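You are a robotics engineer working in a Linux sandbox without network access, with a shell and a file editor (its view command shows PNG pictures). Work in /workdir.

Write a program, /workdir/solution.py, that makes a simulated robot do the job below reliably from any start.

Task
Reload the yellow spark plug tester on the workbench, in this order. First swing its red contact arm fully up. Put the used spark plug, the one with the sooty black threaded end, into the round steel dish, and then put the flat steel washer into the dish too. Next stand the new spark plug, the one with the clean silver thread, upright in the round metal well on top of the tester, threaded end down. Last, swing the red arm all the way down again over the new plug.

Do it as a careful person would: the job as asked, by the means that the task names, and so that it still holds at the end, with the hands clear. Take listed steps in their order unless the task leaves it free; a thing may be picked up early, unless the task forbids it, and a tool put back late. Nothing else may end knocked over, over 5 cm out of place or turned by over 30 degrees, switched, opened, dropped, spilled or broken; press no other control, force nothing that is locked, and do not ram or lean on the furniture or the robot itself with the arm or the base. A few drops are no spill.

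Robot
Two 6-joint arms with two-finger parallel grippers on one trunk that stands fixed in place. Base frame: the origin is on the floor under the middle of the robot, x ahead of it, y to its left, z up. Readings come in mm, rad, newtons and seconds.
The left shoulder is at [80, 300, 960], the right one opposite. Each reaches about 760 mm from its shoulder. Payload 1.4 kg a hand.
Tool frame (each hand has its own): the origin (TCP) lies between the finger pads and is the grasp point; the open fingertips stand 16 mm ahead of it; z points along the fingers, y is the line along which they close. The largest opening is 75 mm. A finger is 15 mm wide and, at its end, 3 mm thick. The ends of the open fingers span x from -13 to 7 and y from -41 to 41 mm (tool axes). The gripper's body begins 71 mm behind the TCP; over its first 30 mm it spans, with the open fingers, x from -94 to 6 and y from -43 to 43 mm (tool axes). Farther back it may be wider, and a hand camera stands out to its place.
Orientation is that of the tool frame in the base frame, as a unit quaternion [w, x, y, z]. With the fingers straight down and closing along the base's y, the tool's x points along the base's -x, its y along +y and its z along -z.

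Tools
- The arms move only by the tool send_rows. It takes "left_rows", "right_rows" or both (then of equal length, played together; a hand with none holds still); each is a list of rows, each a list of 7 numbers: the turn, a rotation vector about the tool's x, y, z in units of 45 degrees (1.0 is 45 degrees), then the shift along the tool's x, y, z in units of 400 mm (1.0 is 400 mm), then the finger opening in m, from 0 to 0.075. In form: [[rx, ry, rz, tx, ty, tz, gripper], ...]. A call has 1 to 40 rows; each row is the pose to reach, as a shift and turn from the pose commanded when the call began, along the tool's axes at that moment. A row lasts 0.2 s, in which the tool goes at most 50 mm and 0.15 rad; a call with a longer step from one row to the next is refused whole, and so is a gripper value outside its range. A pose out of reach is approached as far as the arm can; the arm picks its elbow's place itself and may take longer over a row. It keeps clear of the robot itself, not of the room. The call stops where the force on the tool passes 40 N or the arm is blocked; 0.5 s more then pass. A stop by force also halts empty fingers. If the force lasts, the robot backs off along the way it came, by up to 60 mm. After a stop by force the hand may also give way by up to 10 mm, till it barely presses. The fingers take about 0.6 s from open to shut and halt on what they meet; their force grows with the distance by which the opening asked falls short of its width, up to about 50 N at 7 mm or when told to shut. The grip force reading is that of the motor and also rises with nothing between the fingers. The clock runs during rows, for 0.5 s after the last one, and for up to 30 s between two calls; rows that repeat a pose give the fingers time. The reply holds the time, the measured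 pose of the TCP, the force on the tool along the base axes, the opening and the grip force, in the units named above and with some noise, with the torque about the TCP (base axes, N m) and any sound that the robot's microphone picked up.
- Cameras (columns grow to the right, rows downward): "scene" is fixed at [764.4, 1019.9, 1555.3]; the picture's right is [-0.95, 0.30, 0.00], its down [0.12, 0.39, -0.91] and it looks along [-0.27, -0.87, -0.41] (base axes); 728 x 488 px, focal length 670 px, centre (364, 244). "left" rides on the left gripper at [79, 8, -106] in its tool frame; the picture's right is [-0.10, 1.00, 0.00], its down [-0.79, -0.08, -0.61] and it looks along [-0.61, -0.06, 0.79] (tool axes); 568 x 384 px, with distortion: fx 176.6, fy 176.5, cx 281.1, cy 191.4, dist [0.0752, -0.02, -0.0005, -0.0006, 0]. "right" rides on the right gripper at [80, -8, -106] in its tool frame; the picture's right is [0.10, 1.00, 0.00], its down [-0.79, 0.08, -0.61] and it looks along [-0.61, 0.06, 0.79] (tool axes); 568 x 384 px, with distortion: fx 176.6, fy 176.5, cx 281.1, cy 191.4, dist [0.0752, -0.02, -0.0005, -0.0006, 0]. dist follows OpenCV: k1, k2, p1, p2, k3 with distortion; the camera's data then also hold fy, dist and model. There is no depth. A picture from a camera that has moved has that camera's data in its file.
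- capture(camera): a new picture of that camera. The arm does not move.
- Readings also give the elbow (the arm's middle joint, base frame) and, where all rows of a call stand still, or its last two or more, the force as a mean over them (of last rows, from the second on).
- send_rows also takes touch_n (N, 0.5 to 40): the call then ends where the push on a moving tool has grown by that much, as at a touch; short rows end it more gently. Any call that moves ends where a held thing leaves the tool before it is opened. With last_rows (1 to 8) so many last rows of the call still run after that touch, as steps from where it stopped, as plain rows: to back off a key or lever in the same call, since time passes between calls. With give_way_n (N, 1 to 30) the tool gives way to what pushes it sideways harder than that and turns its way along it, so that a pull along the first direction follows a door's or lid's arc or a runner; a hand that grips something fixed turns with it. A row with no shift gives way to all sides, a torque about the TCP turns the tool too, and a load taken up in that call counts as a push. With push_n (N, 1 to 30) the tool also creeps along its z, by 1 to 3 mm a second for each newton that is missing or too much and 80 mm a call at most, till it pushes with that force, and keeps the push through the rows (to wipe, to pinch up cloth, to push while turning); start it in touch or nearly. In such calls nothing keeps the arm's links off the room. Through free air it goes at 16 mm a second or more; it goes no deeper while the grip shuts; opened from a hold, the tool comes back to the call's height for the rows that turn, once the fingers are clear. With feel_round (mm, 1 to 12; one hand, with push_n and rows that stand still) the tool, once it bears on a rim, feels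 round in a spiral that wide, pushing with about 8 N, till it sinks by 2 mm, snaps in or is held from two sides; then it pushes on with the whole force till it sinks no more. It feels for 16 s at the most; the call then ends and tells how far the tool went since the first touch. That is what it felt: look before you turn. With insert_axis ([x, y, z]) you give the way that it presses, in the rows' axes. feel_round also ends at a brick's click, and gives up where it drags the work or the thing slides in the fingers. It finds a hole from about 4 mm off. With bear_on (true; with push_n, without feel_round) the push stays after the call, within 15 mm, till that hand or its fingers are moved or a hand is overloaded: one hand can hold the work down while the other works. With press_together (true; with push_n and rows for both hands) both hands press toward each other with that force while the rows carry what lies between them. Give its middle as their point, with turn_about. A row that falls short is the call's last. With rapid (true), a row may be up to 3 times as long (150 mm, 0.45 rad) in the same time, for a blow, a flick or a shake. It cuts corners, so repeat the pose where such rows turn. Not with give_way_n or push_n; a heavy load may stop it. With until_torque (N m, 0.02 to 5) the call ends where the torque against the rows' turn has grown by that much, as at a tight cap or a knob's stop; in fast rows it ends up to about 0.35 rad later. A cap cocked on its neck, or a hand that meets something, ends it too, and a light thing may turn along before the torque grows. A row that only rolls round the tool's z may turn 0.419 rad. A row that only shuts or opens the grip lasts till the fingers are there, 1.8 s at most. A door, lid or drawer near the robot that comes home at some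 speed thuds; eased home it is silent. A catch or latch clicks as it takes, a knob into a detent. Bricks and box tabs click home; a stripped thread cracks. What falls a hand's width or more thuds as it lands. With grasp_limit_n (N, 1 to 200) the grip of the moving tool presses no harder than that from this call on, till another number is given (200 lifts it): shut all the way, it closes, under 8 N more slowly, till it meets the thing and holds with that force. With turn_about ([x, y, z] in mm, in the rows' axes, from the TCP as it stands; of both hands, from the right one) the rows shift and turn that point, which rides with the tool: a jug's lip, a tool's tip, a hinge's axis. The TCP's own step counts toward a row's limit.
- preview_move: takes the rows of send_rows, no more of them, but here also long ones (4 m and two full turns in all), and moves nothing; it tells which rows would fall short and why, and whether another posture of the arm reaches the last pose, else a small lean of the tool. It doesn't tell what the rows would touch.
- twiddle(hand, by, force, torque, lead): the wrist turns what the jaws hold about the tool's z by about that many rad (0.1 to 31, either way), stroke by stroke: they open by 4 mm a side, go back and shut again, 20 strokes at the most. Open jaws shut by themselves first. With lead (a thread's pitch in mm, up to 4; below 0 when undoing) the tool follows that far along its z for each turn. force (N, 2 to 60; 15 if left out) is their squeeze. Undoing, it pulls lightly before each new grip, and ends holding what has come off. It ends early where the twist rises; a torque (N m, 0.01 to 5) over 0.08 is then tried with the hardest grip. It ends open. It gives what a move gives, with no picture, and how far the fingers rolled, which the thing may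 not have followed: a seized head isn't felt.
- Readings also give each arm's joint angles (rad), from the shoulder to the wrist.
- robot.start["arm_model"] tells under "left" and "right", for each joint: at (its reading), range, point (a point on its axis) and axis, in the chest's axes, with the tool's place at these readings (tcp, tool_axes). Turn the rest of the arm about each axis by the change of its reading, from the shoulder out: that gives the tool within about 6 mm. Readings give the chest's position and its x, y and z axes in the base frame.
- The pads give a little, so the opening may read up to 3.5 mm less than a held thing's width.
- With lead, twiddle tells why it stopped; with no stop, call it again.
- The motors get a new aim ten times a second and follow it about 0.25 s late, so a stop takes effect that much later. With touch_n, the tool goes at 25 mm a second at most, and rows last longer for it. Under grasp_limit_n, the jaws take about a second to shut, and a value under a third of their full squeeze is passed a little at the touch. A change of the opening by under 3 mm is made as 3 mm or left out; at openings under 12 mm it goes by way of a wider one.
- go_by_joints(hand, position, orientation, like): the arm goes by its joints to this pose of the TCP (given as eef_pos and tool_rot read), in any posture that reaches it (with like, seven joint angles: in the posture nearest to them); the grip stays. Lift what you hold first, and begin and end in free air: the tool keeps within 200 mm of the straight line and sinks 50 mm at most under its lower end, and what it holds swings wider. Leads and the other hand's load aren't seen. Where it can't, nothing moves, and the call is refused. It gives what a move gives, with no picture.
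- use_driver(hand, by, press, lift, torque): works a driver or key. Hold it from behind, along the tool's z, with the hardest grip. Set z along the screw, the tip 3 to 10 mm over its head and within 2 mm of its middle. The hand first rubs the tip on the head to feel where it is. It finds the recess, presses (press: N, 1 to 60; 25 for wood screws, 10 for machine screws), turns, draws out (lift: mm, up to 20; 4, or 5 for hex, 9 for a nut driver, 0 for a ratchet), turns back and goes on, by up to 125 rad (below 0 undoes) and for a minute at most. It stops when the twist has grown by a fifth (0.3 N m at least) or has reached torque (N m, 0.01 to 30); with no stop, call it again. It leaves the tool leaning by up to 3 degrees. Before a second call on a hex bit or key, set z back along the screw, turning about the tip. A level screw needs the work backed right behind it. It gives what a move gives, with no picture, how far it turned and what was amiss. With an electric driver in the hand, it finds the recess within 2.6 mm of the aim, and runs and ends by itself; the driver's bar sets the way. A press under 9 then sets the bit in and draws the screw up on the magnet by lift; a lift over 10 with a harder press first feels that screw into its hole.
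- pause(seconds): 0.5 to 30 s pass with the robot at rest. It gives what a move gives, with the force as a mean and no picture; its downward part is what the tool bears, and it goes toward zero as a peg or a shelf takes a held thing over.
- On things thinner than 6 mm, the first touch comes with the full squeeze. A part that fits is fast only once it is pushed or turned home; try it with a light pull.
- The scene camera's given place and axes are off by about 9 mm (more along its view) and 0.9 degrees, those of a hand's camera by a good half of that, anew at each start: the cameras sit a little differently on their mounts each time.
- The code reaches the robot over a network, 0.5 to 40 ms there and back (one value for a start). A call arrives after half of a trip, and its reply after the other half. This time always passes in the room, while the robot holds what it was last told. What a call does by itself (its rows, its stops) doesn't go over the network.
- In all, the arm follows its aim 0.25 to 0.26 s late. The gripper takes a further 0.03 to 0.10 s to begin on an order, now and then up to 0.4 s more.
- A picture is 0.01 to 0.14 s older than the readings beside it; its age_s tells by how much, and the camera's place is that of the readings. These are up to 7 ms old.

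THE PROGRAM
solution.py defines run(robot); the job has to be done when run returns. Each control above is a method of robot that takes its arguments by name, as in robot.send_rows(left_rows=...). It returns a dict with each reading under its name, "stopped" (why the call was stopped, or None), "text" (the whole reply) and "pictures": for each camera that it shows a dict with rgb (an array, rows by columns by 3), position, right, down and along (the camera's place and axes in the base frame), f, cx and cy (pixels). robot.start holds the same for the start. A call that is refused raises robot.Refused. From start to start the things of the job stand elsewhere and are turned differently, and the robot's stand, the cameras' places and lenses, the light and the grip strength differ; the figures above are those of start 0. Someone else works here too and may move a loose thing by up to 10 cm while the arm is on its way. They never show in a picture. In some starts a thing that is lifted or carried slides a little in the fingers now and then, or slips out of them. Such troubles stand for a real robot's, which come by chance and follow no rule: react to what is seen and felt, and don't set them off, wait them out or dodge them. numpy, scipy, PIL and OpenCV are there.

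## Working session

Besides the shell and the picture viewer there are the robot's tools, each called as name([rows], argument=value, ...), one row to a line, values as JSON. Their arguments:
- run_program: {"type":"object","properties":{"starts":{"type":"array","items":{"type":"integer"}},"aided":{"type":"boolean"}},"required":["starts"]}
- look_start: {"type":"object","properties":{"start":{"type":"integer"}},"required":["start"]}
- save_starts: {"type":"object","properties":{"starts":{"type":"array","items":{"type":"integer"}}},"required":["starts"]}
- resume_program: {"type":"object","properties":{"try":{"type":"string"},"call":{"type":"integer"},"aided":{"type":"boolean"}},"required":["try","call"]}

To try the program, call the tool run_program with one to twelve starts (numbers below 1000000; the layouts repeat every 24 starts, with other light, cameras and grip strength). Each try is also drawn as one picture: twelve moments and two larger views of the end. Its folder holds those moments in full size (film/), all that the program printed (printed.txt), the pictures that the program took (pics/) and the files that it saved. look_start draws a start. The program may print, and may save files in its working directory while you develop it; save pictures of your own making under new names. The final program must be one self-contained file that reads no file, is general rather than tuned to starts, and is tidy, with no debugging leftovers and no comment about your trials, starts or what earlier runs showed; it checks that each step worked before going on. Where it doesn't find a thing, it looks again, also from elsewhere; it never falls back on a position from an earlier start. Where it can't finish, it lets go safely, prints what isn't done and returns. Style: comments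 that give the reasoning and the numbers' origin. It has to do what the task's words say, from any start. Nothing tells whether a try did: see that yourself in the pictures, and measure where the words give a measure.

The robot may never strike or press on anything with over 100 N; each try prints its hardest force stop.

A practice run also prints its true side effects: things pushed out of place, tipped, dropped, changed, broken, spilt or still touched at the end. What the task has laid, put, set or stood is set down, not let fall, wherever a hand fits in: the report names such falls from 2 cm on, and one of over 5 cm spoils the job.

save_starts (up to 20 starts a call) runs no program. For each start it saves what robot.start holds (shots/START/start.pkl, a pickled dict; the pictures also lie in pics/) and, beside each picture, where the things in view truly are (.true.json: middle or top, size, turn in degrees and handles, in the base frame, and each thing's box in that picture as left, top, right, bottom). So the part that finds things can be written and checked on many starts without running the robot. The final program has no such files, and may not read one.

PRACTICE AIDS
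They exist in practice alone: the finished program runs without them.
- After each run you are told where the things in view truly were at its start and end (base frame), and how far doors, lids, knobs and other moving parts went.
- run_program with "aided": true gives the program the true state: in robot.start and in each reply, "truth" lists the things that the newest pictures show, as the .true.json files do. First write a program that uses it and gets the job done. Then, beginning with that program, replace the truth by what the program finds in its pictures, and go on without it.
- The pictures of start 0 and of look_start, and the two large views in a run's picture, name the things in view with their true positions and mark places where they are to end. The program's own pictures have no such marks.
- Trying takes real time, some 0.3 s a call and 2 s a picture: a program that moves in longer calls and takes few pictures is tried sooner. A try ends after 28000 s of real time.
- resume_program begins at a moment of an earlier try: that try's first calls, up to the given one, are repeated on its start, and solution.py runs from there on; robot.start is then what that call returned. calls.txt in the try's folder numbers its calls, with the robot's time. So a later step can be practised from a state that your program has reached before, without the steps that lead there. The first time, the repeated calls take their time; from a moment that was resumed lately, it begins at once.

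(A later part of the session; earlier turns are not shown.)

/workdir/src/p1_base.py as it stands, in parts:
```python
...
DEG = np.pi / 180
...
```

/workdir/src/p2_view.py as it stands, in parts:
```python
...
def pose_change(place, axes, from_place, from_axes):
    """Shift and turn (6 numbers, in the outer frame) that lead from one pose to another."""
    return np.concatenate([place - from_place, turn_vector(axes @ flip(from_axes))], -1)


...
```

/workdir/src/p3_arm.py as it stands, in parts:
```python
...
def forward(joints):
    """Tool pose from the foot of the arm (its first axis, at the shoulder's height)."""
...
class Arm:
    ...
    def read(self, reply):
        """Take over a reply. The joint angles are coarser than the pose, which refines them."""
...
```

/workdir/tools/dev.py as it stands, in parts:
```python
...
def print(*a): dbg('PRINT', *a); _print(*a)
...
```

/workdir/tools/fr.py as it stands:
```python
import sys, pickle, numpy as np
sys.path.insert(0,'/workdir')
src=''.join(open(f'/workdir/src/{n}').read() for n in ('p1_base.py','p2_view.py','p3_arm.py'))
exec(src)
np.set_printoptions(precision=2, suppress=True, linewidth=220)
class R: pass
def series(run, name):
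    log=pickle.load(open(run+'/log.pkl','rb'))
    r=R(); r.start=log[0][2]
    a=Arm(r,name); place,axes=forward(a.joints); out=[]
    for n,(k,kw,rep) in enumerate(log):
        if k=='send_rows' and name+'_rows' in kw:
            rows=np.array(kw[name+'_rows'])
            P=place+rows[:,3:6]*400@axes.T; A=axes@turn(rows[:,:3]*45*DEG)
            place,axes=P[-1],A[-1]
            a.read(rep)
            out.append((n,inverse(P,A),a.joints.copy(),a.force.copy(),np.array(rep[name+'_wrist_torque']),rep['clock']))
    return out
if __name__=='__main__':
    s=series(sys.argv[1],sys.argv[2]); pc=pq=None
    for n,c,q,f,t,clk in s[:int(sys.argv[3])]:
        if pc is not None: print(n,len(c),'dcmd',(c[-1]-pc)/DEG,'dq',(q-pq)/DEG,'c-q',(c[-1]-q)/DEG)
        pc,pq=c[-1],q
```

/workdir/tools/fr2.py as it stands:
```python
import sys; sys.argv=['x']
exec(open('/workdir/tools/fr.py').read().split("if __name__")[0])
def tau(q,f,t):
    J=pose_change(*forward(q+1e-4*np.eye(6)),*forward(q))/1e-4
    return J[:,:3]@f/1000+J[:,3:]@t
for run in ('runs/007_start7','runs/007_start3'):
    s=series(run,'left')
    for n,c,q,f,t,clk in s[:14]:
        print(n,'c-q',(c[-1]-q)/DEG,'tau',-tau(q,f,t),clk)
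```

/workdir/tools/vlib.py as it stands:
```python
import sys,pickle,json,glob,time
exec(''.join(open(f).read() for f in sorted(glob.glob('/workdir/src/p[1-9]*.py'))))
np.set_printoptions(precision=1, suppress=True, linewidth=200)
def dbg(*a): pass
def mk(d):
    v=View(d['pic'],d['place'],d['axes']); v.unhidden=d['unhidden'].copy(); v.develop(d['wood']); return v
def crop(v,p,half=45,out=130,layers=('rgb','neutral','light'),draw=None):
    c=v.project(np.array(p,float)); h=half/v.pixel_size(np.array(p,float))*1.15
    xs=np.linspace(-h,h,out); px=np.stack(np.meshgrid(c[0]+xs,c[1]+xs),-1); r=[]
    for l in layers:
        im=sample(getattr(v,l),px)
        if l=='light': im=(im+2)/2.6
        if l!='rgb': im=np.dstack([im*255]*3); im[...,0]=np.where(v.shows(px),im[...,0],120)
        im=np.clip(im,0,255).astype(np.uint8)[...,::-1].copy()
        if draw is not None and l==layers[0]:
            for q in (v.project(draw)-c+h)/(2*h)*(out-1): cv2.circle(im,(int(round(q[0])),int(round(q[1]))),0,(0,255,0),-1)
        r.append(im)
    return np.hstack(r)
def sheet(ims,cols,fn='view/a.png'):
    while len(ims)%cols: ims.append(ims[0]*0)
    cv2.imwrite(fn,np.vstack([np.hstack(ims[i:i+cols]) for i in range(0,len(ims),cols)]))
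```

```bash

    def map_bench(self, views):
        """Map the bare wood. What lies beyond it and is neither tester nor dish is clutter."""
        grid = level_grid(MAP_MIDDLE, MAP_HALF, MAP_STEP, BENCH)
        seen, bare = np.zeros((2,) + grid.shape[:2], np.uint8)
        for view in views:
            pixels = view.project(grid)
            shown = view.without(self.tester.bodies() + self.bodies_of([self.dish])).shows(pixels)
            seen |= shown
            bare |= (shown & (np.abs(sample(view.grey, pixels)) < 0.085)
                     & (sample(view.light, pixels) > -0.7))
        # Closing wipes out small things and marks, opening the fringes of the tester and dish.
        bare = cv2.morphologyEx(bare, cv2.MORPH_OPEN, np.ones((3, 3)))
        bare = cv2.morphologyEx(bare, cv2.MORPH_CLOSE, np.ones((9, 9)))
        clutter = cv2.morphologyEx(seen & (1 - bare) & np.maximum.accumulate(bare),
                                   cv2.MORPH_OPEN, np.ones((7, 7)))
        self.bare_room, self.clutter_room = (
            np.minimum(cv2.distanceTransform(area, cv2.DIST_L2, 5), 100) * MAP_STEP
            for area in (bare, 1 - clutter))
        cv2.imwrite('map.png', np.dstack([bare, seen, clutter])[::-1, ::-1] * 200)  # DBG

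    @staticmethod
    def on_map(values, points):
        cells = np.round((points[..., :2] - MAP_MIDDLE + MAP_HALF) / MAP_STEP).astype(int)
        cells = np.clip(cells, 0, np.array(values.shape) - 1)
        return values[cells[..., 0], cells[..., 1]]

    # -- Keeping clear
    def distance(self, points, ignored):
        """Distance from all that is known, but for the ignored things, arms or "lever"."""
        distances = [points[..., 2] - BENCH]
        distances += [thing.distance(points) for thing in self.things
                      if thing.known and thing not in ignored]
        if self.tester:
            distances += [self.tester.case_distance(points), self.tester.fittings_distance(points)]
            if "lever" not in ignored:
                distances.append(self.tester.lever_distance(points))
        if self.clutter_room is not None:   # its height is unknown, and its parts may overhang
            distances.append(self.on_map(self.clutter_room, points) - 15)
        for arm in self.arms:
            if arm not in ignored:
                place, axes = arm.pose
                ends = place + np.array([[0, 0, 0], [-44, 0, -90], [-60, 0, -190], [85, 0, -114]]
                                        ) @ axes.T
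                distances += [rod_distance(points, ends[1], ends[i]) - radius
                              for i, radius in ((0, arm.opening / 2 + 10), (2, 62), (3, 22))]
        return np.min(distances, 0)

    def clearance(self, arm, places, axes, opening, ignored=()):
        """Least room round the hand and what it holds, at each of these poses."""
        spheres = hand_spheres(opening)
        spheres[:, 3] += 0.04 * (15 - spheres[:, 2])    # the wrist may give by two degrees
        if arm.held and arm.held not in ignored:
            spheres = np.r_[spheres, np.pad(arm.held.rims(*arm.hold)[::3], ((0, 0), (0, 1)))]
        points = places[..., None, :] + spheres[:, :3] @ flip(axes)
        return (self.distance(points, (arm, arm.held, *ignored)) - spheres[:, 3]).min(-1)

    def travel(self, arm, place, axes, opening=None):
        """Go to a pose through free air, straight in joint angles or else by two corners."""
        start, goal = arm.aim, arm.joints_for(place, axes)
        if joint_room(goal) < -0.02:
            raise Failed(f"a pose is out of the {arm.name} arm's reach")
        widest = max(arm.opening, opening or 0)

        def rate(corners):
            shares = np.linspace(0, 1, 12)[:, None]
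            joints = corners[:, :-1, None] + shares * np.diff(corners, axis=1)[:, :, None]
            places, turns = arm.pose_at(joints.reshape(len(corners), -1, 6))
            room = self.clearance(arm, places, turns, widest)
            costs = (np.maximum(25 - room, 0) ** 2).mean(1) + norm(np.diff(places, axis=1)).sum(1) / 8
            if arm.held:    # should it slip, it is to land on the bench, not in front of it
                costs += places[:, [0, -1], 0].min(1) - places[..., 0].min(1)
            return costs, room.min(1) - np.minimum(room[:, [0, -1]].min(1), 20)

        corners = np.linspace(start, goal, 4)[None]
        costs, spare = rate(corners)
        if spare[0] < -1:
            shares = self.random.uniform([0, 0.5], [0.5, 1], (400, 2))
            places, turns = arm.pose_at(start + times(shares, goal - start))
            detour = self.random.uniform([-110, -90, 0], [30, 90, 110], (400, 2, 3))
            nod = turn(times(self.random.uniform(-0.5, 0.1, (400, 1)), EYE[1]))
            between = arm.joints_for(places + detour * self.random.uniform(0.2, 1, (400, 1, 1)),
                                     nod @ turns)
            between = between[joint_room(between).min(1) > 0][:150]
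            corners = np.repeat(corners, len(between) + 1, axis=0)
            corners[1:, 1:3] = between
            costs, spare = rate(corners)
        best = (costs - 20 * spare).argmin()
        dbg('travel', arm.name, place, 'ways', len(corners), 'spare', spare[best])  # DBG
        if spare[best] < -12:
            raise Failed(f"the {arm.name} hand finds no free way")
        path = []
        for a, b in zip(corners[best], corners[best][1:]):
            count = rows_for(pose_change(*forward(b), *forward(a)), 18 if arm.held else 28, 0.1)
            path += list(np.linspace(a, b, count + 1)[1:])
        arm.follow(path[:-1] + list(goal + times([0.45, 0.15, 0], path[-2] - goal)), opening)

    def park(self, arm):
        place, axes = mirrored(arm, PARKED)
        if norm(arm.pose[0] - place) > 30:
            self.travel(arm, place, axes)


EOF
cat > src/p7_job.py <<'EOF'
# ---- The job -----------------------------------------------------------------------------------
HOVER = 55.0        # how far above its work a hand stops to look
KNOB_OPENING = 38.0
KNOB_GRIP = np.array([-3.0, 0.0, 4.0])      # where the knob's middle is held, in the tool frame


def way_up(axes):
    """The steepest way that keeps a thing midway between the fingers, and so in sight."""
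    return unit(UP - times(axes[..., 2, 1], axes[..., 1]))


def ways_round(thing, axes):
    """A thing is round, so a grip on it may be turned about its axis. Gives the grip's frames
    in the room, shaped (axis, way, 3, 3), and what each way costs."""
    if abs(axes[0, 2]) < 0.5:
        # Beyond 45 degrees the upper finger would hardly reach past a lying plug's axis.
        leans = np.arange(-45, 46, 7.5) * DEG
        level = tool_axes(np.arctan2(axes[:, 1], axes[:, 0]) + np.pi, 0.0)
        return level[:, None] @ turn(times(leans, EYE[0])), (leans / (25 * DEG)) ** 2
    azimuths = np.arange(-75, 76, 7.5) * DEG
    frames = tool_axes(azimuths, np.pi / 2 if isinstance(thing, Plug) else 0.0)
    return np.broadcast_to(frames, (len(axes),) + frames.shape), 0.3 * azimuths ** 2


class Job(Bench):
    # -- Choosing grips
    def work_poses(self, arm, thing, grip, middles, axes):
        """For each resting pose of a thing, the best tool pose for this grip, and its cost."""
        frames, costs = ways_round(thing, axes)
        turns = frames @ grip.T
        seat = arm.hold[0] if arm.held else thing.seat(grip, turns[0])
        places = middles[:, None] - apply(turns, seat)
        # With open fingers, the hand has to be higher if it leans sideways.
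        opening = thing.width + 16 if arm.held else thing.opening
        floor = np.where(np.abs(axes[:, 2]) < 0.5, middles[:, 2] - thing.height, 0)[:, None]
        opened = places + times(np.maximum(floor + tip_depth(turns, opening) - places[..., 2], 0), UP)
        room = np.minimum(joint_room(arm.joints_for(places, turns)),
                          joint_room(arm.joints_for(opened + HOVER * way_up(turns), turns)))
        usable = room > 0.04
        costs = np.where(usable, costs + (np.maximum(0.14 - room, 0) / 0.05) ** 2, np.inf)
        if usable.any():
            # Lifted off what it stands on, the hand must be free and should have room to spare.
            low, high = (self.clearance(arm, opened[usable] + lift * UP, turns[usable], opening,
                                        (thing, self.other(arm))) for lift in (4, 12))
            costs[usable] += np.where(low > 2.5, (np.maximum(11 - high, 0) / 2.5) ** 2, np.inf)
        best = np.arange(len(middles)), costs.argmin(1)
        return costs[best], places[best], turns[best]

    def best_pose(self, arm, thing, grip, middles, axes, extra=0.0):
        costs, places, turns = self.work_poses(arm, thing, grip, np.atleast_2d(middles),
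                                               np.atleast_2d(axes))
        best = (costs + extra).argmin()
        if np.isinf(costs[best]):
            raise Failed(f"the {arm.name} hand can't get there with the {thing.name}")
        dbg('pose', arm.name, 'cost', costs[best], places[best], 'z', turns[best][:, 2] * 10, 'lean', np.arcsin(turns[best][2, 1]) / DEG, 'room', joint_room(arm.joints_for(places[best], turns[best])))  # DBG
        return places[best], turns[best]

    def resting_poses(self, thing, points, yaw_step):
        """A thing lying on each of these points, a plug in all directions: middles, axes and
        the points of its rims."""
        axes = heading(np.arange(0, 360, yaw_step) * DEG) if isinstance(thing, Plug) else UP[None]
        rims = np.array([thing.rims(0, axis) for axis in axes])
        at, turned = combinations(range(len(points)), range(len(axes)))
        middles = points[at] + thing.height * UP
        return middles, axes[turned], middles[:, None] + rims[turned]

    def places_in_dish(self, thing):
        """Resting poses on the dish's floor, clear of what lies there, and their costs."""
        points = level_grid(self.dish.place, (36, 36), 12 if thing is self.washer else 18,
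                            DISH_FLOOR).reshape(-1, 3)
        middles, axes, rims = self.resting_poses(thing, points, 30)
        room = DISH_FLOOR_RADIUS - norm((rims - self.dish.place)[..., :2]).max(1)
        if thing is self.washer:
            room = np.minimum(room, self.used_plug.distance(rims).min(1) - 4)
            extra = 0
        else:   # to one side, which leaves the other free for the washer
            extra = -np.abs(middles - self.dish.place)[:, 1] / 18
        costs = extra + (np.maximum(12 - room, 0) / 6) ** 2
        return middles[room > 3], axes[room > 3], costs[room > 3]

    def places_in_well(self, thing):
        return self.tester.world(WELL + PLUG_HALF * UP)[None], -UP[None], np.zeros(1)

    def places_on_bench(self, thing):
        """Resting poses on bare wood, well away from the bench's edge and from everything."""
        points = level_grid((540, 0), (60, 280), 20, BENCH)[:, ::3].reshape(-1, 3)
        room = np.min([self.on_map(self.bare_room, points) - 10] + [
            other.distance(points) for other in self.things if other.known and other is not thing], 0)
        costs = (np.maximum(70 - room, 0) / 20) ** 2 + norm(points - thing.place) / 150
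        chosen = [i for i in np.argsort(costs) if room[i] > 40][:14]
        middles, axes, _ = self.resting_poses(thing, points[chosen], 22.5)
        return middles, axes, np.repeat(costs[chosen], len(middles) // max(len(chosen), 1))

    def plan(self, thing, goal):
        """Arm and grip with which to take a thing. Where no grip suits both its place and the
        goal, also a resting pose on the bench from which another grip leads on."""
        *stops, stop_costs = self.places_on_bench(thing)
        *ends, end_costs = goal
        choices, first, between, last = [], [], [], []
        for arm in self.arms:
            for grip, cost in thing.grips:
                costs = self.work_poses(arm, thing, grip, np.r_[[thing.place], stops[0]],
                                        np.r_[[thing.axis], stops[1]])[0]
                choices.append((arm, grip))
                first.append(cost + costs[0])
                between.append(costs[1:])
                last.append(cost + (self.work_poses(arm, thing, grip, *ends)[0] + end_costs).min())
        first, between, last = np.array(first), np.array(between).T, np.array(last)
        direct = first + last
        # Laying it down and taking it again is one more chance of a mishap, which costs extra.
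        relayed = (first + between).min(1) + (between + last).min(1) + stop_costs + 6
        dbg('plan', thing.name, 'first', first.min(), 'last', last.min(), 'direct', direct.min(), 'relayed', relayed.min(initial=np.inf))  # DBG
        if direct.min() <= relayed.min(initial=1e3):
            return *choices[direct.argmin()], None
        if relayed.min(initial=np.inf) == np.inf:
            raise Failed(f"no hand can bring the {thing.name} there")
        stop = relayed.argmin()
        dbg('stop', stops[0][stop], stops[1][stop])  # DBG
        return *choices[(first + between[stop]).argmin()], (stops[0][stop], stops[1][stop])

    # -- Taking and laying down
    def floor_under(self, point):
        if self.dish.known and self.dish.covers(point):
            return DISH_FLOOR
        return CASE_TOP if self.tester.covers(point) else BENCH

    @staticmethod
    def standing_on(floor, place, axes, opening):
        """The tool's place over or under the given one at which its lower tip is on the floor."""
        return place * [1, 1, 0] + times(floor + tip_depth(axes, opening), UP)

    @staticmethod
    def touch_down(arm, place, axes):
        """Come to a pose in which the hand or its load touches something below. The force
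        readings are too coarse for that; instead, the soft arm falls behind its aim, by about
        2.5 mm a newton. Gives how much too high the hand stays and how much deeper it aims."""
        arm.go_straight(place + 22 * way_up(axes), axes, 8)
        arm.go_straight(place + 10 * way_up(axes), axes, 4)
        for depth in (2, 5, 8, 11, 14):
            arm.go_straight(place - depth * UP, axes, 3, touching=True)
            above = (arm.pose[0] - place)[2]
            dbg('  down', depth, arm.pose[0] - place)  # DBG
            if above < -3 or above + depth > (4 if above < 1.5 else 13):
                break
        return above, depth

    @staticmethod
    def check_hold(arm):
        """The opening reads up to 3.5 mm less than what is held."""
        if not -4 < arm.opening - arm.held.width < 3:
            raise Failed(f"the {arm.held.name} isn't properly in the fingers")

    def has_moved(self, thing, view):
        """How far a thing's ends are from where they were taken to be, or None if unseen."""
        place, axis = thing.place, thing.axis
        if not self.spot(thing, [view]):
            return None
        return norm(thing.place - place) + 20 * norm(thing.axis - axis)

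    def take(self, arm, thing, grip):
        """Take a lying thing and lift it. It is looked at from above and again from between the
        open fingers, as someone may shift it in the meantime."""
        def pose():
            place, axes = self.best_pose(arm, thing, grip, thing.place, thing.axis)
            return self.standing_on(floor, place, axes, thing.opening), axes

        floor = self.floor_under(thing.place)
        dbg('take', thing.name, arm.name, 'grip', np.arcsin(grip[0, 2]) / DEG, grip[1, 1])  # DBG
        place, axes = pose()
        self.travel(arm, place + HOVER * way_up(axes), axes, thing.opening)
        moved = self.has_moved(thing, self.look(arm))
        if moved is None or moved > 8:
            thing.known = moved is not None
            raise Failed(f"the {thing.name} isn't where it was")
        place = self.standing_on(floor, thing.place - axes @ thing.seat(grip, axes), axes,
                                 thing.opening)
        above, depth = self.touch_down(arm, place, axes)
        if (self.has_moved(thing, self.look(arm)) or 0) > 5 or above > 3.5:
            raise Failed(f"the fingers didn't come down beside the {thing.name}")
        # A leaning hand sinks as it closes, so that its lower tip stays on the floor.
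        openings = np.arange(thing.opening, thing.width - 3, -3)
        arm.trace(self.standing_on(floor - depth, place, axes, openings), axes, openings=openings,
                  touching=True, grasp_limit_n=200)
        arm.set_opening(0)
        place, axes = arm.pose
        arm.held, arm.hold = thing, (thing.seat(grip, axes), grip[:, 0 if thing.axis[2] < 0.5 else 2])
        dbg('closed', arm.opening, 'seat', arm.hold[0], 'seen', (thing.place - place) @ axes, 'tip', place[2] - tip_depth(axes, thing.width) - floor)  # DBG
        self.check_hold(arm)
        arm.go_straight(place + 30 * way_up(axes), axes, 5)
        self.check_hold(arm)

    def lay_down(self, arm, place, axes):
        """Lower the held thing from above this pose till it or a fingertip bears, and let go."""
        thing = arm.held
        floor = self.floor_under(place + axes @ arm.hold[0])
        # Fingers that reach below the thing's underside land first.
        floor = max(floor, place[2] - tip_depth(axes, thing.width))
        self.check_hold(arm)
        above, depth = self.touch_down(arm, self.standing_on(floor, place, axes, thing.width), axes)
        self.check_hold(arm)
        if above > 14:
            raise Failed(f"something is in the way of the {thing.name}")
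        # Without the push, the fingers don't drag the dish along as they part.
        openings = thing.width + np.array([-8, -8, 0, 4, 8, 12, 16])
        arm.held = None
        arm.trace(self.standing_on(floor + above, place, axes, np.maximum(openings, thing.width)),
                  axes, openings=openings, touching=True)
        place = self.standing_on(floor, place, axes, openings[-1])
        arm.go_straight(place + HOVER * way_up(axes), axes, 6)
        thing.place = np.r_[thing.place[:2], self.floor_under(thing.place) + thing.height]
        thing.axis = UP if thing is self.washer else unit(thing.axis * [1, 1, 0])

    def lay_on_bench(self, arm, grip, *resting):
        place, axes = self.best_pose(arm, arm.held, grip, *resting)
        self.travel(arm, place + 30 * way_up(axes), axes)
        self.lay_down(arm, place, axes)

    def fetch(self, thing, places):
        """Get a thing into a hand in such a way that it can be put on one of the places."""
        for _ in range(3):
            if not thing.known:
                self.find(thing)
            arm, grip, stop = self.plan(thing, places(thing))
            self.park(self.other(arm))
            self.take(arm, thing, grip)
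            if stop is None:
                return arm, grip
            self.lay_on_bench(arm, grip, *stop)
            arm.set_opening(thing.opening + 10)
            thing.known = self.spot(thing, [self.look(arm)])
        raise Failed(f"the {thing.name} doesn't come to lie as it should")

    def put_in_dish(self, thing):
        if not self.dish.known:
            self.find(self.dish)
        arm, grip = self.fetch(thing, self.places_in_dish)
        for _ in range(4):      # till the dish is seen to stand where the hand expects it
            place, axes = self.best_pose(arm, thing, grip, *self.places_in_dish(thing))
            self.travel(arm, place + HOVER * way_up(axes), axes)
            before = self.dish.place
            if (self.has_moved(self.dish, self.look(arm)) or 0) < 6:
                break
        self.lay_down(arm, place + self.dish.place - before, axes)
        arm.set_opening(OPEN - 15)
        self.look(arm)
        self.watch(arm, thing.place, [-0.3, 0, 1], 45)

    # -- The well
    def measure_hold(self, arm, view):
        """Correct the held plug's pose in the fingers by a picture from the side. The pads keep
        it in their middle plane, which leaves two shifts and a turn."""
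        place, axes = arm.pose

        def held(trials):
            return (arm.hold[0] + trials * [1, 0, 1],
                    turn(times(trials[..., 1], EYE[1])) @ arm.hold[1])

        def match(trials):
            middles, ways = held(trials)
            return patch.match(place + middles @ axes.T, ways @ axes.T)

        patch = Patch(view.without(self.tester.bodies()[1:]), place + axes @ arm.hold[0])
        trials = np.array(combinations([-8, -4, 0, 4, 8], [-0.3, -0.15, 0, 0.15, 0.3], [-5, 0, 5])).T
        best, score = climb(match, trials[match(trials).argmax()], [2, 0.07, 2])
        dbg('hold', best * [1, 1 / DEG, 1], score, 'off', LOG.off(self, arm.held, place + axes @ held(best)[0]), 'tilt', np.arccos(-(axes @ held(best)[1])[2]) / DEG)  # DBG
        if score > 0.6:
            arm.hold = held(best)
        return score > 0.6

    def well_pose(self, arm):
        """The tool pose at which the held plug stands in the well."""
        axis = arm.hold[1]
        grip = np.array([axis, EYE[1], np.cross(axis, EYE[1])]).T
        return self.best_pose(arm, arm.held, grip, *self.places_in_well(arm.held))

    def stand_in_well(self):
        plug = self.new_plug
        arm, grip = self.fetch(plug, self.places_in_well)
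        helper = self.other(arm)
        place, axes = self.well_pose(arm)
        self.travel(arm, place + (WELL_DEPTH + 22) * UP, axes)
        self.look(arm)
        side = axes[:, 1] * np.sign(axes[:, 1] @ (helper.foot - place))
        self.measure_hold(arm, self.watch(helper, plug.place - 25 * UP, side + 0.7 * UP, 45))
        for height in (WELL_DEPTH + 8, WELL_DEPTH - 4):
            place, axes = self.well_pose(arm)
            arm.go_straight(place + height * UP, axes, 4)
            dbg('at', height, arm.pose[0] - place)  # DBG
            self.look(arm)
            self.measure_hold(arm, self.look(helper))
        place, axes = self.well_pose(arm)
        for height in (12, 4, -4, -8):
            arm.go_straight(place + height * UP, axes, 2, touching=True)
            self.look(helper); dbg('at', height, arm.pose[0] - place, 'off', LOG.off(self, plug, plug.place))  # DBG
        arm.held = None
        arm.go_straight(arm.pose[0], axes, 3, touching=True)
        arm.follow([arm.aim] * 5, [13, 17, 22, 30, 40], touching=True)
        self.look(helper)
        arm.go_straight(place - 45 * axes[:, 2], axes, 6)
        self.look(helper); self.look(arm)
        plug.place, plug.axis = (value[0] for value in self.places_in_well(plug)[:2])

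    # -- The lever
    def knob_poses(self, arm, angles):
        """Tool poses that hold the knob at these angles, and the least room of the joints. The
        pads close along the hinge, so the knob can turn between them."""
        azimuth = turn_vector(self.tester.axes)[2] + np.pi / 2
        down, up = combinations(np.arange(50, 81, 5) * DEG, np.arange(60, 96, 5) * DEG)
        axes = tool_axes(azimuth, down[:, None] + np.outer(up - down, angles / LEVER_UP))
        places = self.tester.on_lever(angles) - axes @ KNOB_GRIP
        room = np.minimum(joint_room(arm.joints_for(places, axes)),
                          joint_room(arm.joints_for(places - 45 * axes[..., 2], axes))).min(1)
        best = (np.minimum(room, 0.16) - 0.03 * np.abs(up - down) - 0.02 * np.abs(down - 1.1)).argmax()
        dbg('knob', arm.name, down[best] / DEG, up[best] / DEG, room[best])  # DBG
        return places[best], axes[best], room[best]

    def swing_lever(self, goal):
        # The hand trails by some 7 degrees. Aiming farther presses the lever on its upper stop;
        # at the lower end its spring does that.
        angles = np.linspace(self.tester.lever, goal + (16 if goal == LEVER_UP else -5) * DEG, 36)
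        arm, (places, axes, room) = max(((arm, self.knob_poses(arm, angles)) for arm in self.arms),
                                        key=lambda choice: choice[1][2])
        if room < 0:
            raise Failed("the red arm is out of reach")
        helper = self.other(arm)
        self.park(helper)
        self.travel(arm, places[0] - 45 * axes[0, :, 2], axes[0], KNOB_OPENING)
        self.look(arm)
        for short in (15, 0):
            arm.go_straight(places[0] - short * axes[0, :, 2], axes[0], 6)
        arm.set_opening(0, grasp_limit_n=16)
        arm.set_opening(0)
        dbg('knob grip', arm.opening, arm.pose[0] - places[0])  # DBG
        if not 2 * KNOB_RADIUS - 4.5 < arm.opening < 2 * KNOB_RADIUS + 3:
            raise Failed("the fingers missed the red arm's knob")
        arm.trace(places, axes, touching=True)
        end = np.abs(angles - goal).argmin()
        dbg('swung', arm.opening, arm.pose[0] - places[end])  # DBG
        arm.set_opening(KNOB_OPENING)
        arm.go_straight(places[end] - 45 * axes[end, :, 2], axes[end], 8)
        self.tester.lever = goal
        self.park(arm)
        hinge = self.tester.axes[:, 0] * np.sign(self.tester.axes[:, 0] @ (helper.foot - places[0]))
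        seen = self.tester.lever_in(self.watch(helper, self.tester.on_lever(goal, 20, 0) - 20 * UP, hinge + 0.5 * UP, 60))
        dbg('lever seen', seen and seen / DEG, LOG.truth.get('tester contact arm', {}).get('now'))  # DBG


def run(robot):
    job = Job(robot)
    job.survey()
    job.swing_lever(LEVER_UP)
    for step in (lambda: job.put_in_dish(job.used_plug), lambda: job.put_in_dish(job.washer), job.stand_in_well):
        for _ in range(3):
            try:
                step(); break
            except Failed as trouble:
                dbg('FAILED', trouble)
                if 'where it was' not in str(trouble): return
    job.swing_lever(LEVER_DOWN)
    for arm in job.arms: job.park(arm)
EOF
cat > tools/dev.py <<'EOF'


# ---- development wrapper
import pickle as _pickle, time as _time
np.set_printoptions(precision=1, suppress=True, linewidth=220)
_NAMES = {'dish': 'parts dish', 'washer': 'washer', 'used plug': 'sooty spark plug', 'new plug': 'new spark plug'}
class _Log:
    def __init__(s, robot):
        s.r = robot; s.start = robot.start; s.Refused = robot.Refused; s.n = 0
        s.truth = {}; s.note(robot.start); s.views = []; s.job = None
    def note(s, r):
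        for e in r.get('truth') or []: s.truth[e['name']] = e
    def mine(s, job, name):
        t = s.truth.get('spark plug tester'); e = s.truth.get(name)
        if not t or not e or not job.tester: return None
        return job.tester.world(Tester(np.r_[t['centre'][:2], 900.], t['yaw'] * DEG).local(np.array(e['centre'])))
    def off(s, job, thing, place):
        p = s.mine(job, _NAMES[thing.name])
        return '' if p is None or place is None else f"{place - p} (tilt {s.truth[_NAMES[thing.name]].get('tilt')})"
    def __getattr__(s, name):
        def call(**kw):
            r = getattr(s.r, name)(**kw); s.n += 1; s.note(r); s.last = r
            if r.get('stopped'): dbg('STOPPED', r['stopped'])
            for l in r['text'].split('\n'):
                if 'heard' in l: dbg('SOUND', l)
            return r
        return call
_lines = []; LOG = None
def dbg(*a):
    _lines.append(f'[{LOG.n if LOG else 0}] ' + ' '.join(f'{v:.2f}' if isinstance(v, (float, np.floating)) else ' '.join(str(v).split()) if isinstance(v, np.ndarray) else str(v) for v in a))
_print = print
def print(*a): dbg('PRINT', *a); _print(*a)
_look = Bench.look
def _logged_look(self, arm):
    v = _look(self, arm)
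    pic = dict(LOG.last['pictures'][arm.name])
    LOG.views.append(dict(n=LOG.n, hand=arm.name, pic=pic, place=v.place, axes=v.axes, unhidden=v.unhidden, wood=arm.wood,
        tester=self.tester and (self.tester.place, turn_vector(self.tester.axes)[2]), lever=self.tester and self.tester.lever, truth=copy.deepcopy(LOG.truth),
        mine={k: LOG.mine(self, n) for k, n in _NAMES.items()}, things={t.name: (t.place, t.axis, t.known) for t in self.things},
        arms={a.name: (a.pose, a.opening, a.held and a.held.name, a.hold) for a in self.arms}))
    return v
Bench.look = _logged_look
_run = run
def run(robot):
    global LOG
    LOG = _Log(robot); t = _time.process_time(); del _lines[:]
    try: _run(LOG)
    finally:
        dbg('cpu', _time.process_time() - t)
        _pickle.dump(LOG.views, open('views.pkl', 'wb')); open('dbg.txt', 'w').write('\n'.join(_lines) + '\n')
EOF
cat > tools/build.sh <<'EOF'
#!/bin/sh
cd /workdir
if [ "$1" = final ]; then cat src/p[1-9]*.py | grep -v '# DBG$' > solution.py; else cat src/p[1-9]*.py tools/dev.py > solution.py; fi
python3 -c "import solution"
EOF
chmod +x tools/build.sh; tools/build.sh; python3 - <<'EOF'
from solution import *
for p in SURVEY+[PARKED]:
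    class A: side=1
    pl,ax=mirrored(A,p); print(joint_room(inverse(pl-[60,300,960],ax)))
EOF
```

```text
[35] 6 -1.3 err [ -2.4   1.3 -11.9] [0.9 1.3 0.3] 
[37] 16 1.5 err [ -6.    2.9 -18.9] [1.7 2.4 0.5] 
[39] 26 13.4 err [ -7.5   3.7 -15.9] [2.  2.8 0.5]
[41] 36 24.9 err [ -7.9   4.7 -12.9] [1.9 2.7 0.6]
[43] 46 36.4 err [ -8.2   4.6 -10.4] [1.8 2.5 0.6]
[45] 56 47.6 err [-7.4  4.3 -8.4] [1.6 2.  0.7] dq
0.18487891189870445
0.14369596361837747
0.19759816707414604
0.1425912359991032
0.2296089950170912
```

run_program(starts=[3], aided=true)

```text
start 3: the program ran to its end; ended at 153 s after 55 calls; force stops 0; side effects: loose washer is still touched; picture: runs/010_start3/film.png
truly, at the start (base frame, mm): tester contact arm middle [571.0, -15.0, 1035.0], turned to -4.0 degrees (shut 0.0, open 110.0); sooty spark plug middle [571.0, 40.0, 970.0], turned -180.0 degrees; parts dish middle [630.0, -223.0, 921.0], turned 17.0 degrees; washer middle [479.0, -187.0, 901.0], turned -176.0 degrees; new spark plug middle [596.0, 200.0, 910.0], turned 90.0 degrees; tester well top [571.0, -15.0, 959.0], turned 150.0 degrees; cleaner start key middle [634.0, 395.0, 944.0], slid to -0.0 (shut 0.0, open 2.0); test key middle [598.0, 50.0, 960.0], slid to -0.0 (shut 0.0, open 2.0); spark plug tester middle [580.0, 20.0, 968.0], turned -120.0 degrees; ultrasonic cleaner middle [723.0, 450.0, 975.0], turned -90.0 degrees; right workbench drawer middle [647.0, -29.0, 778.0], slid to 0.0 (shut 0.0, open 415.0); bench grinder wheels middle [760.0, -360.0, 1025.0], turned to 0.0 degrees (shut 0.0, open 180.0); cleaner lid middle [719.0, 450.0, 1054.0], turned to -0.0 degrees (shut 0.0, open 105.0); sanding block middle [540.0, 670.0, 915.0], turned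 -100.0 degrees
truly, at the end (base frame, mm): tester contact arm middle [627.0, -45.0, 1067.0], turned to 110.0 degrees (shut 0.0, open 110.0); sooty spark plug middle [576.0, 32.0, 970.0], turned -175.0 degrees; parts dish middle [630.0, -223.0, 921.0], turned 17.0 degrees; washer middle [479.0, -186.0, 901.0], turned 179.0 degrees; new spark plug middle [596.0, 200.0, 910.0], turned 90.0 degrees; tester well top [581.0, -24.0, 959.0], turned 155.0 degrees; spark plug tester middle [586.0, 12.0, 968.0], turned -115.0 degrees; test key middle [601.0, 44.0, 960.0], slid to -0.0 (shut 0.0, open 2.0); bench grinder switch middle [685.0, -360.0, 928.0], turned to -7.0 degrees (shut -7.0, open 7.0); right workbench drawer middle [647.0, -29.0, 778.0], slid to 0.0 (shut 0.0, open 415.0); bench grinder wheels middle [760.0, -360.0, 1025.0], turned to 0.0 degrees (shut 0.0, open 180.0); oil measuring cup middle [800.0, 80.0, 943.0], turned 180.0 degrees; spark plug tester cord middle [871.0, -36.0, 919.0]; cleaner lid middle [719.0, 450.0, 1054.0], turned to -0.0 degrees (shut 0.0, open 105.0); ultrasonic cleaner middle [723.0, 450.0, 975.0], turned -90.0 degrees
truly, parts that move: tester contact arm turns from 0 (shut) to 110 (open) degrees: -4 at the start, -4 to 110 on the way, 110 at the end; cleaner start key slides from 0 (shut) to 2 (open) mm: -0 at the start, -0 to -0 on the way, -0 at the end; test key slides from 0 (shut) to 2 (open) mm: -0 at the start, -0 to -0 on the way, -0 at the end; right workbench drawer slides from 0 (shut) to 415 (open) mm: 0 at the start, 0 to 0 on the way, 0 at the end; bench grinder wheels turns from 0 (shut) to 180 (open) degrees: 0 at the start, 0 to 0 on the way, 0 at the end; cleaner lid turns from 0 (shut) to 105 (open) degrees: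 -0 at the start, -0 to -0 on the way, -0 at the end; bench grinder switch turns from -7 (shut) to 7 (open) degrees: -7 at the start, -7 to -7 on the way, -7 at the end
```

```bash
cd /workdir && grep -v "sight\|plug?" runs/010_start3/dbg.txt | cut -c1-150
```

```text
[2] travel left [ 420. 220. 1110.] ways 1 spare 73.13
[4] find_tester [588.1 10.6 900. ]
[4] travel left [ 480. 160. 1030.] ways 1 spare 84.60
[6] travel left [ 500. 180. 1070.] ways 1 spare 82.63
[8] travel left [ 470. 270. 1090.] ways 1 spare 121.73
[10] travel left [ 320. 330. 1060.] ways 1 spare 122.86
[11] travel right [ 420. -220. 1110.] ways 1 spare 73.13
[13] travel right [ 480. -160. 1030.] ways 1 spare 86.91
[15] travel right [ 500. -180. 1070.] ways 1 spare 86.95
[17] travel right [ 470. -270. 1090.] ways 1 spare 124.22
[19] travel right [ 320. -330. 1060.] ways 1 spare 122.87
[20] lever [-1. -0.7 -0.8 -1.2 -3.4 -3.4 -3.9 -3.7]
[20]   spot dish 0.84 [ 639.2 -232.6 941. ] off [ 0.1 -0.4 20. ] (tilt 0)
[20]   spot used plug 0.91 [576.9 28.4 970.5] off [-2.1 -2.1  0.5] (tilt 90)
[20]   spot new plug 1.14 [602. 191.5 910.5] off [-1.4  0.8  0.5] (tilt 90)
[20]   spot washer 0.98 [ 486.8 -196.4 901.4] off [-1.1  0.4  0.4] (tilt 0)
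[20] knob left 80.00 80.00 0.16
[20] knob right 80.00 85.00 0.10
[20] travel left [ 510.8 14.5 1050.2] ways 1 spare 10.79
[26] knob grip 13.70 [-0.2 0.9 -0. ]
[27] swung 13.70 [11.7 -2.2 1.2]
[29] travel left [ 320. 330. 1060.] ways 151 spare 0.00
[30] watch right d 196.17 way [-0.3 -0.8 0.4] unseen 0
[30] travel right [ 636.3 -129.8 1140.9] ways 1 spare 16.20
[32] lever seen None 110.00
[32] plan used plug first 0.99 last 0.25 direct 4.23 relayed 9.38
[32] take used plug right grip 35.00 1.00
[32] pose right cost 1.52 [572.1 33.4 979.4] z [ 4.5 5.5 -7.1] lean -30.00 room 0.15
[32] travel right [ 544.7 35.2 1034.8] ways 151 spare 16.27
[34]   spot used plug 0.00 None off 
[34]   spot used plug 0.00 None off 
[34] FAILED the used plug isn't where it was
[34] travel right [ 320. -330. 1060.] ways 1 spare 10.59
[35] watch left d 173.70 way [-0.7 -0.2 0.7] unseen 0
[35] travel left [ 527.8 78. 1005.1] ways 1 spare 21.97
[37] find_tester None
[37]   spot used plug 1.21 [583.1 24.3 970.5] off [ 3.3 -7.1  0.5] (tilt 90)
[37] plan used plug first 2.98 last 0.25 direct 4.01 relayed 11.59
[37] travel left [ 320. 330. 1060.] ways 1 spare 11.76
[38] take used plug right grip 5.00 1.00
[38] pose right cost 3.26 [574.8 27.6 978.4] z [ 6.9 1.7 -7. ] lean -45.00 room 0.13
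[38] travel right [ 536.1 23.2 1028.2] ways 1 spare 12.27
[40]   spot used plug 0.00 None off 
[40]   spot used plug 0.00 None off 
[40] FAILED the used plug isn't where it was
[40] travel right [ 320. -330. 1060.] ways 1 spare 12.38
[41] watch left d 218.94 way [-0.7 -0.1 0.7] unseen 0
[41] travel left [ 547. -36.1 1101.4] ways 1 spare 36.34
[43] find_tester [592.8 4.1 900. ]
[43]   spot used plug 1.20 [581.4 22.8 970.5] off [-1.1 -1.2  0.5] (tilt 90)
[43] plan used plug first 2.95 last 0.25 direct 4.06 relayed 11.38
[43] travel left [ 320. 330. 1060.] ways 1 spare 46.12
[44] take used plug right grip 5.00 1.00
[44] pose right cost 3.30 [573.2 26.5 978.4] z [ 7. 1.4 -7. ] lean -45.00 room 0.13
[44] travel right [ 534.4 23.3 1028.2] ways 1 spare 20.51
[46]   spot used plug 0.00 None off 
[46]   spot used plug 0.00 None off 
[46] FAILED the used plug isn't where it was
[46] plan washer first 0.25 last 3.06 direct 5.73 relayed 10.52
[46] take washer right grip 30.00 1.00
[46] pose right cost 0.00 [ 483.4 -196.4 917.4] z [ 5. 0. -8.7] lean 0.00 room 0.34
[46] travel right [ 483.4 -196.4 972.4] ways 1 spare 2.52
[48]   spot washer 0.97 [ 487.1 -196.5 901.4] off [-1.3 -0.2  0.4] (tilt 0)
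[51]   down 2 [0.7 0.4 1. ]
[52]   down 5 [0.7 1.1 0.7]
[53]   spot washer 0.95 [ 487.2 -196.5 901.4] off [-1.2 -0.2  0.4] (tilt 0)
[55] closed 19.60 seat [ 5. 0. 15.5] seen [ 9.2 -0.6 13.9] tip 0.70
[55] FAILED the washer isn't properly in the fingers
[55] cpu 29.10
```

```bash
cd /workdir && cat >> tools/vlib.py <<'EOF'
def load(run): return {d['n']: d for d in pickle.load(open(glob.glob(f'/workdir/runs/{run}*')[0]+'/views.pkl','rb'))}
def full(d, scale=1.0):
    im=np.ascontiguousarray(np.asarray(d['pic']['rgb'])[...,::-1]); im=np.clip(im*(150/d['wood'][0]),0,255).astype(np.uint8)
    cs=cv2.findContours(1-d['unhidden'],cv2.RETR_LIST,cv2.CHAIN_APPROX_SIMPLE)[0]; cv2.drawContours(im,cs,-1,(255,255,0),1)
    im=np.ascontiguousarray(im[::-1,::-1]); cv2.putText(im,f"{d['n']} {d['hand']}",(5,20),0,0.6,(0,255,0),2)
    return cv2.resize(im,None,fx=scale,fy=scale,interpolation=cv2.INTER_AREA)
EOF
cat > tools/show.py <<'EOF'
exec(open('/workdir/tools/vlib.py').read())
V=load(sys.argv[1]); ns=[int(a) for a in sys.argv[2:]]
sheet([full(V[n]) for n in ns], 2 if len(ns) in (2,4) else min(3,len(ns)))
EOF
python3 tools/show.py 010 22 32 34 46 48 53
```

```text
(no output)
```

View /workdir/view/a.png

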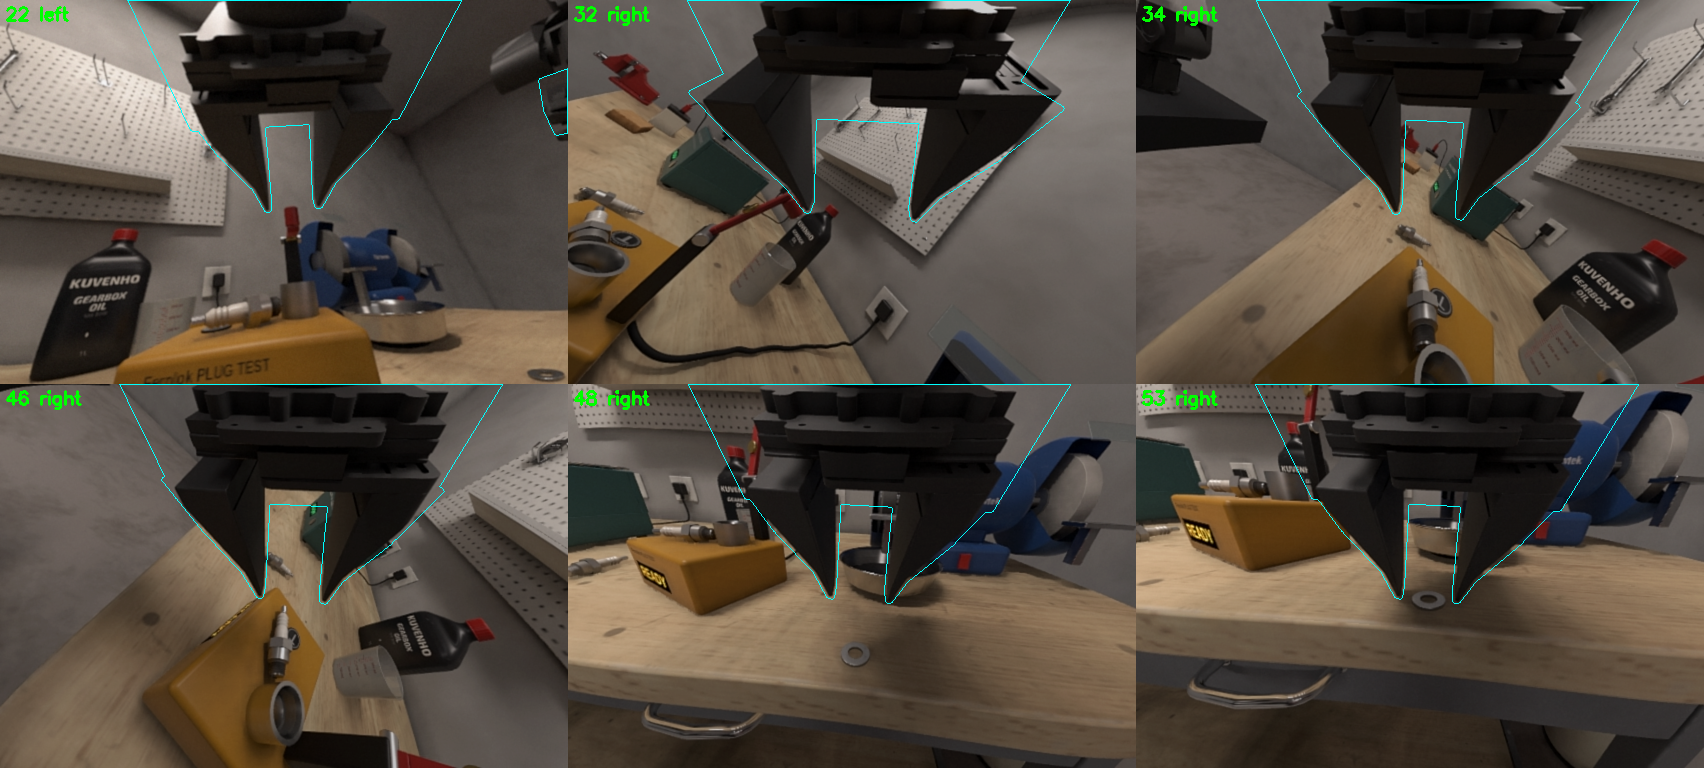

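```bash
cd /workdir && grep -E "^\[(2[0-9]|3[0-9]|4[0-9]|5[0-9])\] +(sight|plug)" runs/010_start3/dbg.txt | sort -u -s | cut -c1-120 | awk '!/^\[20\]/ || $3>0.84'; cat > /tmp/k.py <<'EOF'
exec(open('/workdir/tools/fr2.py').read().split("for run in")[0])
for runs in (['runs/008_start7'],['runs/009_start7','runs/009_start3'],['runs/007_start7','runs/007_start3']):
    X=[];Y=[]
    for run in runs:
        for n,c,q,f,t,clk in series(run,'left'): X.append(c[-1]-q);Y.append(-tau(q,f,t))
    X=np.array(X);Y=np.array(Y)
    print([f'{np.polyfit(X[:,i],Y[:,i],1)[0]:.0f} r{np.corrcoef(X[:,i],Y[:,i])[0,1]:.2f}' for i in range(6)])
EOF
python3 /tmp/k.py
```

```text
[20]   plug? 0.91 [576.9 28.4 970.5] 266.25 share 0.91 ceramic -0.07 soot 1.17
[20]   plug? 0.94 [587.5 11. 970.5] 296.99 share 0.32 ceramic -0.39 soot -0.39
[20]   plug? 0.95 [601.7 192.5 910.5] 179.57 share 0.99 ceramic 0.21 soot 0.51
[20]   plug? 0.96 [604.1 190.4 910.5] 176.99 share 0.99 ceramic 0.24 soot 0.55
[20]   plug? 0.97 [602. 192.9 910.5] 180.00 share 0.99 ceramic 0.21 soot 0.51
[20]   plug? 0.98 [603.6 190.8 910.5] 178.28 share 0.99 ceramic 0.22 soot 0.53
[20]   plug? 1.01 [602.6 192.3 910.5] 180.86 share 0.99 ceramic 0.22 soot 0.69
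[20]   plug? 1.03 [602.9 192.7 910.5] 181.29 share 0.99 ceramic 0.22 soot 0.68
[20]   plug? 1.09 [582.1 28.8 970.5] 270.31 share 0.88 ceramic 0.12 soot 0.12
[20]   plug? 1.10 [580.2 27.9 970.5] 268.16 share 0.77 ceramic 0.13 soot 0.13
[20]   plug? 1.10 [580.7 30.2 970.5] 266.88 share 0.87 ceramic 0.10 soot 0.10
[20]   plug? 1.10 [580.9 27.2 970.5] 270.74 share 0.79 ceramic 0.14 soot 0.14
[20]   plug? 1.11 [577.8 17.4 970.5] 263.01 share 0.43 ceramic 0.05 soot 0.05
[20]   plug? 1.14 [602. 191.5 910.5] 178.28 share 0.99 ceramic 0.19 soot 0.51
[20]   plug? 1.16 [579.5 30.7 970.5] 259.14 share 0.84 ceramic 0.03 soot 0.15
[20]   plug? 1.20 [581.1 29.8 970.5] 268.83 share 0.88 ceramic 0.06 soot 0.43
[22]   sight left n 25 0.53 chi 5.08 [-0. 1.2 -3.7]
[32]   sight right n 11 0.19 chi 36.85 [-11.6 8.5 -0. ]
[34]   plug? 0.71 [773.9 46.1 910.5] 272.89 share 0.19 ceramic -0.39 soot -0.39
[34]   plug? 1.13 [583.6 21.7 970.5] 275.70 share 0.65 ceramic -0.06 soot -0.06
[34]   plug? 1.15 [584. 21.7 970.5] 275.27 share 0.64 ceramic -0.04 soot -0.04
[34]   sight right n 7 0.13 chi 8.00 [-6.4 2.9 1.5]
[37]   plug? 1.19 [720.8 -54.9 910.5] 293.12 share 0.13 ceramic -0.50 soot -0.50
[37]   plug? 1.21 [583.1 24.3 970.5] 276.56 share 0.95 ceramic -0.20 soot 0.96
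[37]   plug? 1.21 [583.8 24. 970.5] 276.56 share 0.95 ceramic -0.19 soot 0.95
[37]   sight left n 16 0.13 chi 0.51 [-0.6 -0.1 -0.5]
[40]   plug? 0.72 [451.8 -56. 910.5] 260.86 share 0.27 ceramic -0.45 soot -0.45
[40]   plug? 0.91 [584.9 32.9 970.5] 276.13 share 0.96 ceramic -0.06 soot 0.13
[40]   plug? 0.92 [584.6 35.2 970.5] 273.12 share 0.99 ceramic -0.10 soot 0.10
[40]   plug? 1.12 [615.4 -36. 970.5] 298.28 share 0.05 ceramic -0.53 soot -0.53
[40]   sight right n 21 0.25 chi 33.00 [-0.3 7.9 -0.9]
[43]   plug? 1.20 [581.3 23. 970.5] 274.41 share 1.00 ceramic -0.02 soot 1.21
[43]   plug? 1.20 [581.4 22.8 970.5] 274.61 share 1.00 ceramic -0.02 soot 1.21
[43]   sight left n 14 0.13 chi 0.52 [ 0.3 -0.3 -0.2]
[46]   plug? 0.93 [584. 37.6 970.5] 273.12 share 1.00 ceramic -0.09 soot 0.08
[46]   plug? 0.93 [584.3 37.8 970.5] 272.27 share 1.00 ceramic -0.09 soot 0.07
[46]   sight right n 54 0.61 chi 2.31 [-1. 1.8 0.6]
[48]   sight right n 60 0.53 chi 2.86 [-1.3 0.8 -1.3]
[53]   sight right n 39 0.44 chi 2.77 [ 0.7 -1. 0.8]Traceback (most recent call last):
  File "/tmp/k.py", line 5, in <module>
    for n,c,q,f,t,clk in series(run,'left'): X.append(c[-1]-q);Y.append(-tau(q,f,t))
                         ~~~~~~^^^^^^^^^^^^
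  File "<string>", line 17, in series
AttributeError: 'Arm' object has no attribute 'force'
```

```bash
cd /workdir && sed -i "s/a.force.copy()/np.array(rep[name+'_force'])/" tools/fr.py && python3 /tmp/k.py; cat > /tmp/k2.py <<'EOF'
exec(open('/workdir/tools/fr2.py').read().split("for run in")[0])
for run in ['runs/007_start7','runs/007_start3']:
    for n,c,q,f,t,clk in series(run,'left'):
        if n in (36,38,40):
            J=pose_change(*forward(q+1e-4*np.eye(6)),*forward(q))/1e-4
            print(n,'c-q',((c[-1]-q)/DEG)[1:4],'tau',-tau(q,f,t)[1:4],'Jz',J[1:4,2].round(),'F',f)
EOF
python3 /tmp/k2.py
```

```text
['55 r0.43', '48 r0.63', '109 r0.91', '-36 r-0.68', '-4 r-0.14', '9 r0.62']
['54 r0.62', '15 r0.27', '67 r0.66', '-57 r-0.59', '6 r0.25', '10 r0.59']
['65 r0.59', '22 r0.37', '96 r0.60', '26 r0.55', '5 r0.25', '7 r0.48']
36 c-q [-0.01 -0.69 -2.17] tau [-1.31 -1.04 -0.56] Jz [-591. -452. -201.] F [-0.1 -0.2 -1.9]
38 c-q [ 0.33 -1.13 -3.47] tau [-0.81 -2.26 -1.81] Jz [-593. -453. -202.] F [-6.8  4.3 -2.5]
40 c-q [ 0.85 -0.98 -4.39] tau [-1.01 -3.1  -2.55] Jz [-598. -456. -206.] F [-10.5   5.2  -3.6]
36 c-q [-1.74 -1.54 -1.03] tau [-3.22 -2.11 -0.82] Jz [-546. -448. -195.] F [ 2.6 -0.4 -5.2]
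38 c-q [-0.13 -0.71 -2.56] tau [-2.21 -3.15 -1.93] Jz [-551. -451. -199.] F [-5.   3.  -4.9]
40 c-q [ 0.25 -0.63 -2.87] tau [0.16 0.35 0.13] Jz [-557. -455. -203.] F [ 0.3 -1.7  0.9]
```

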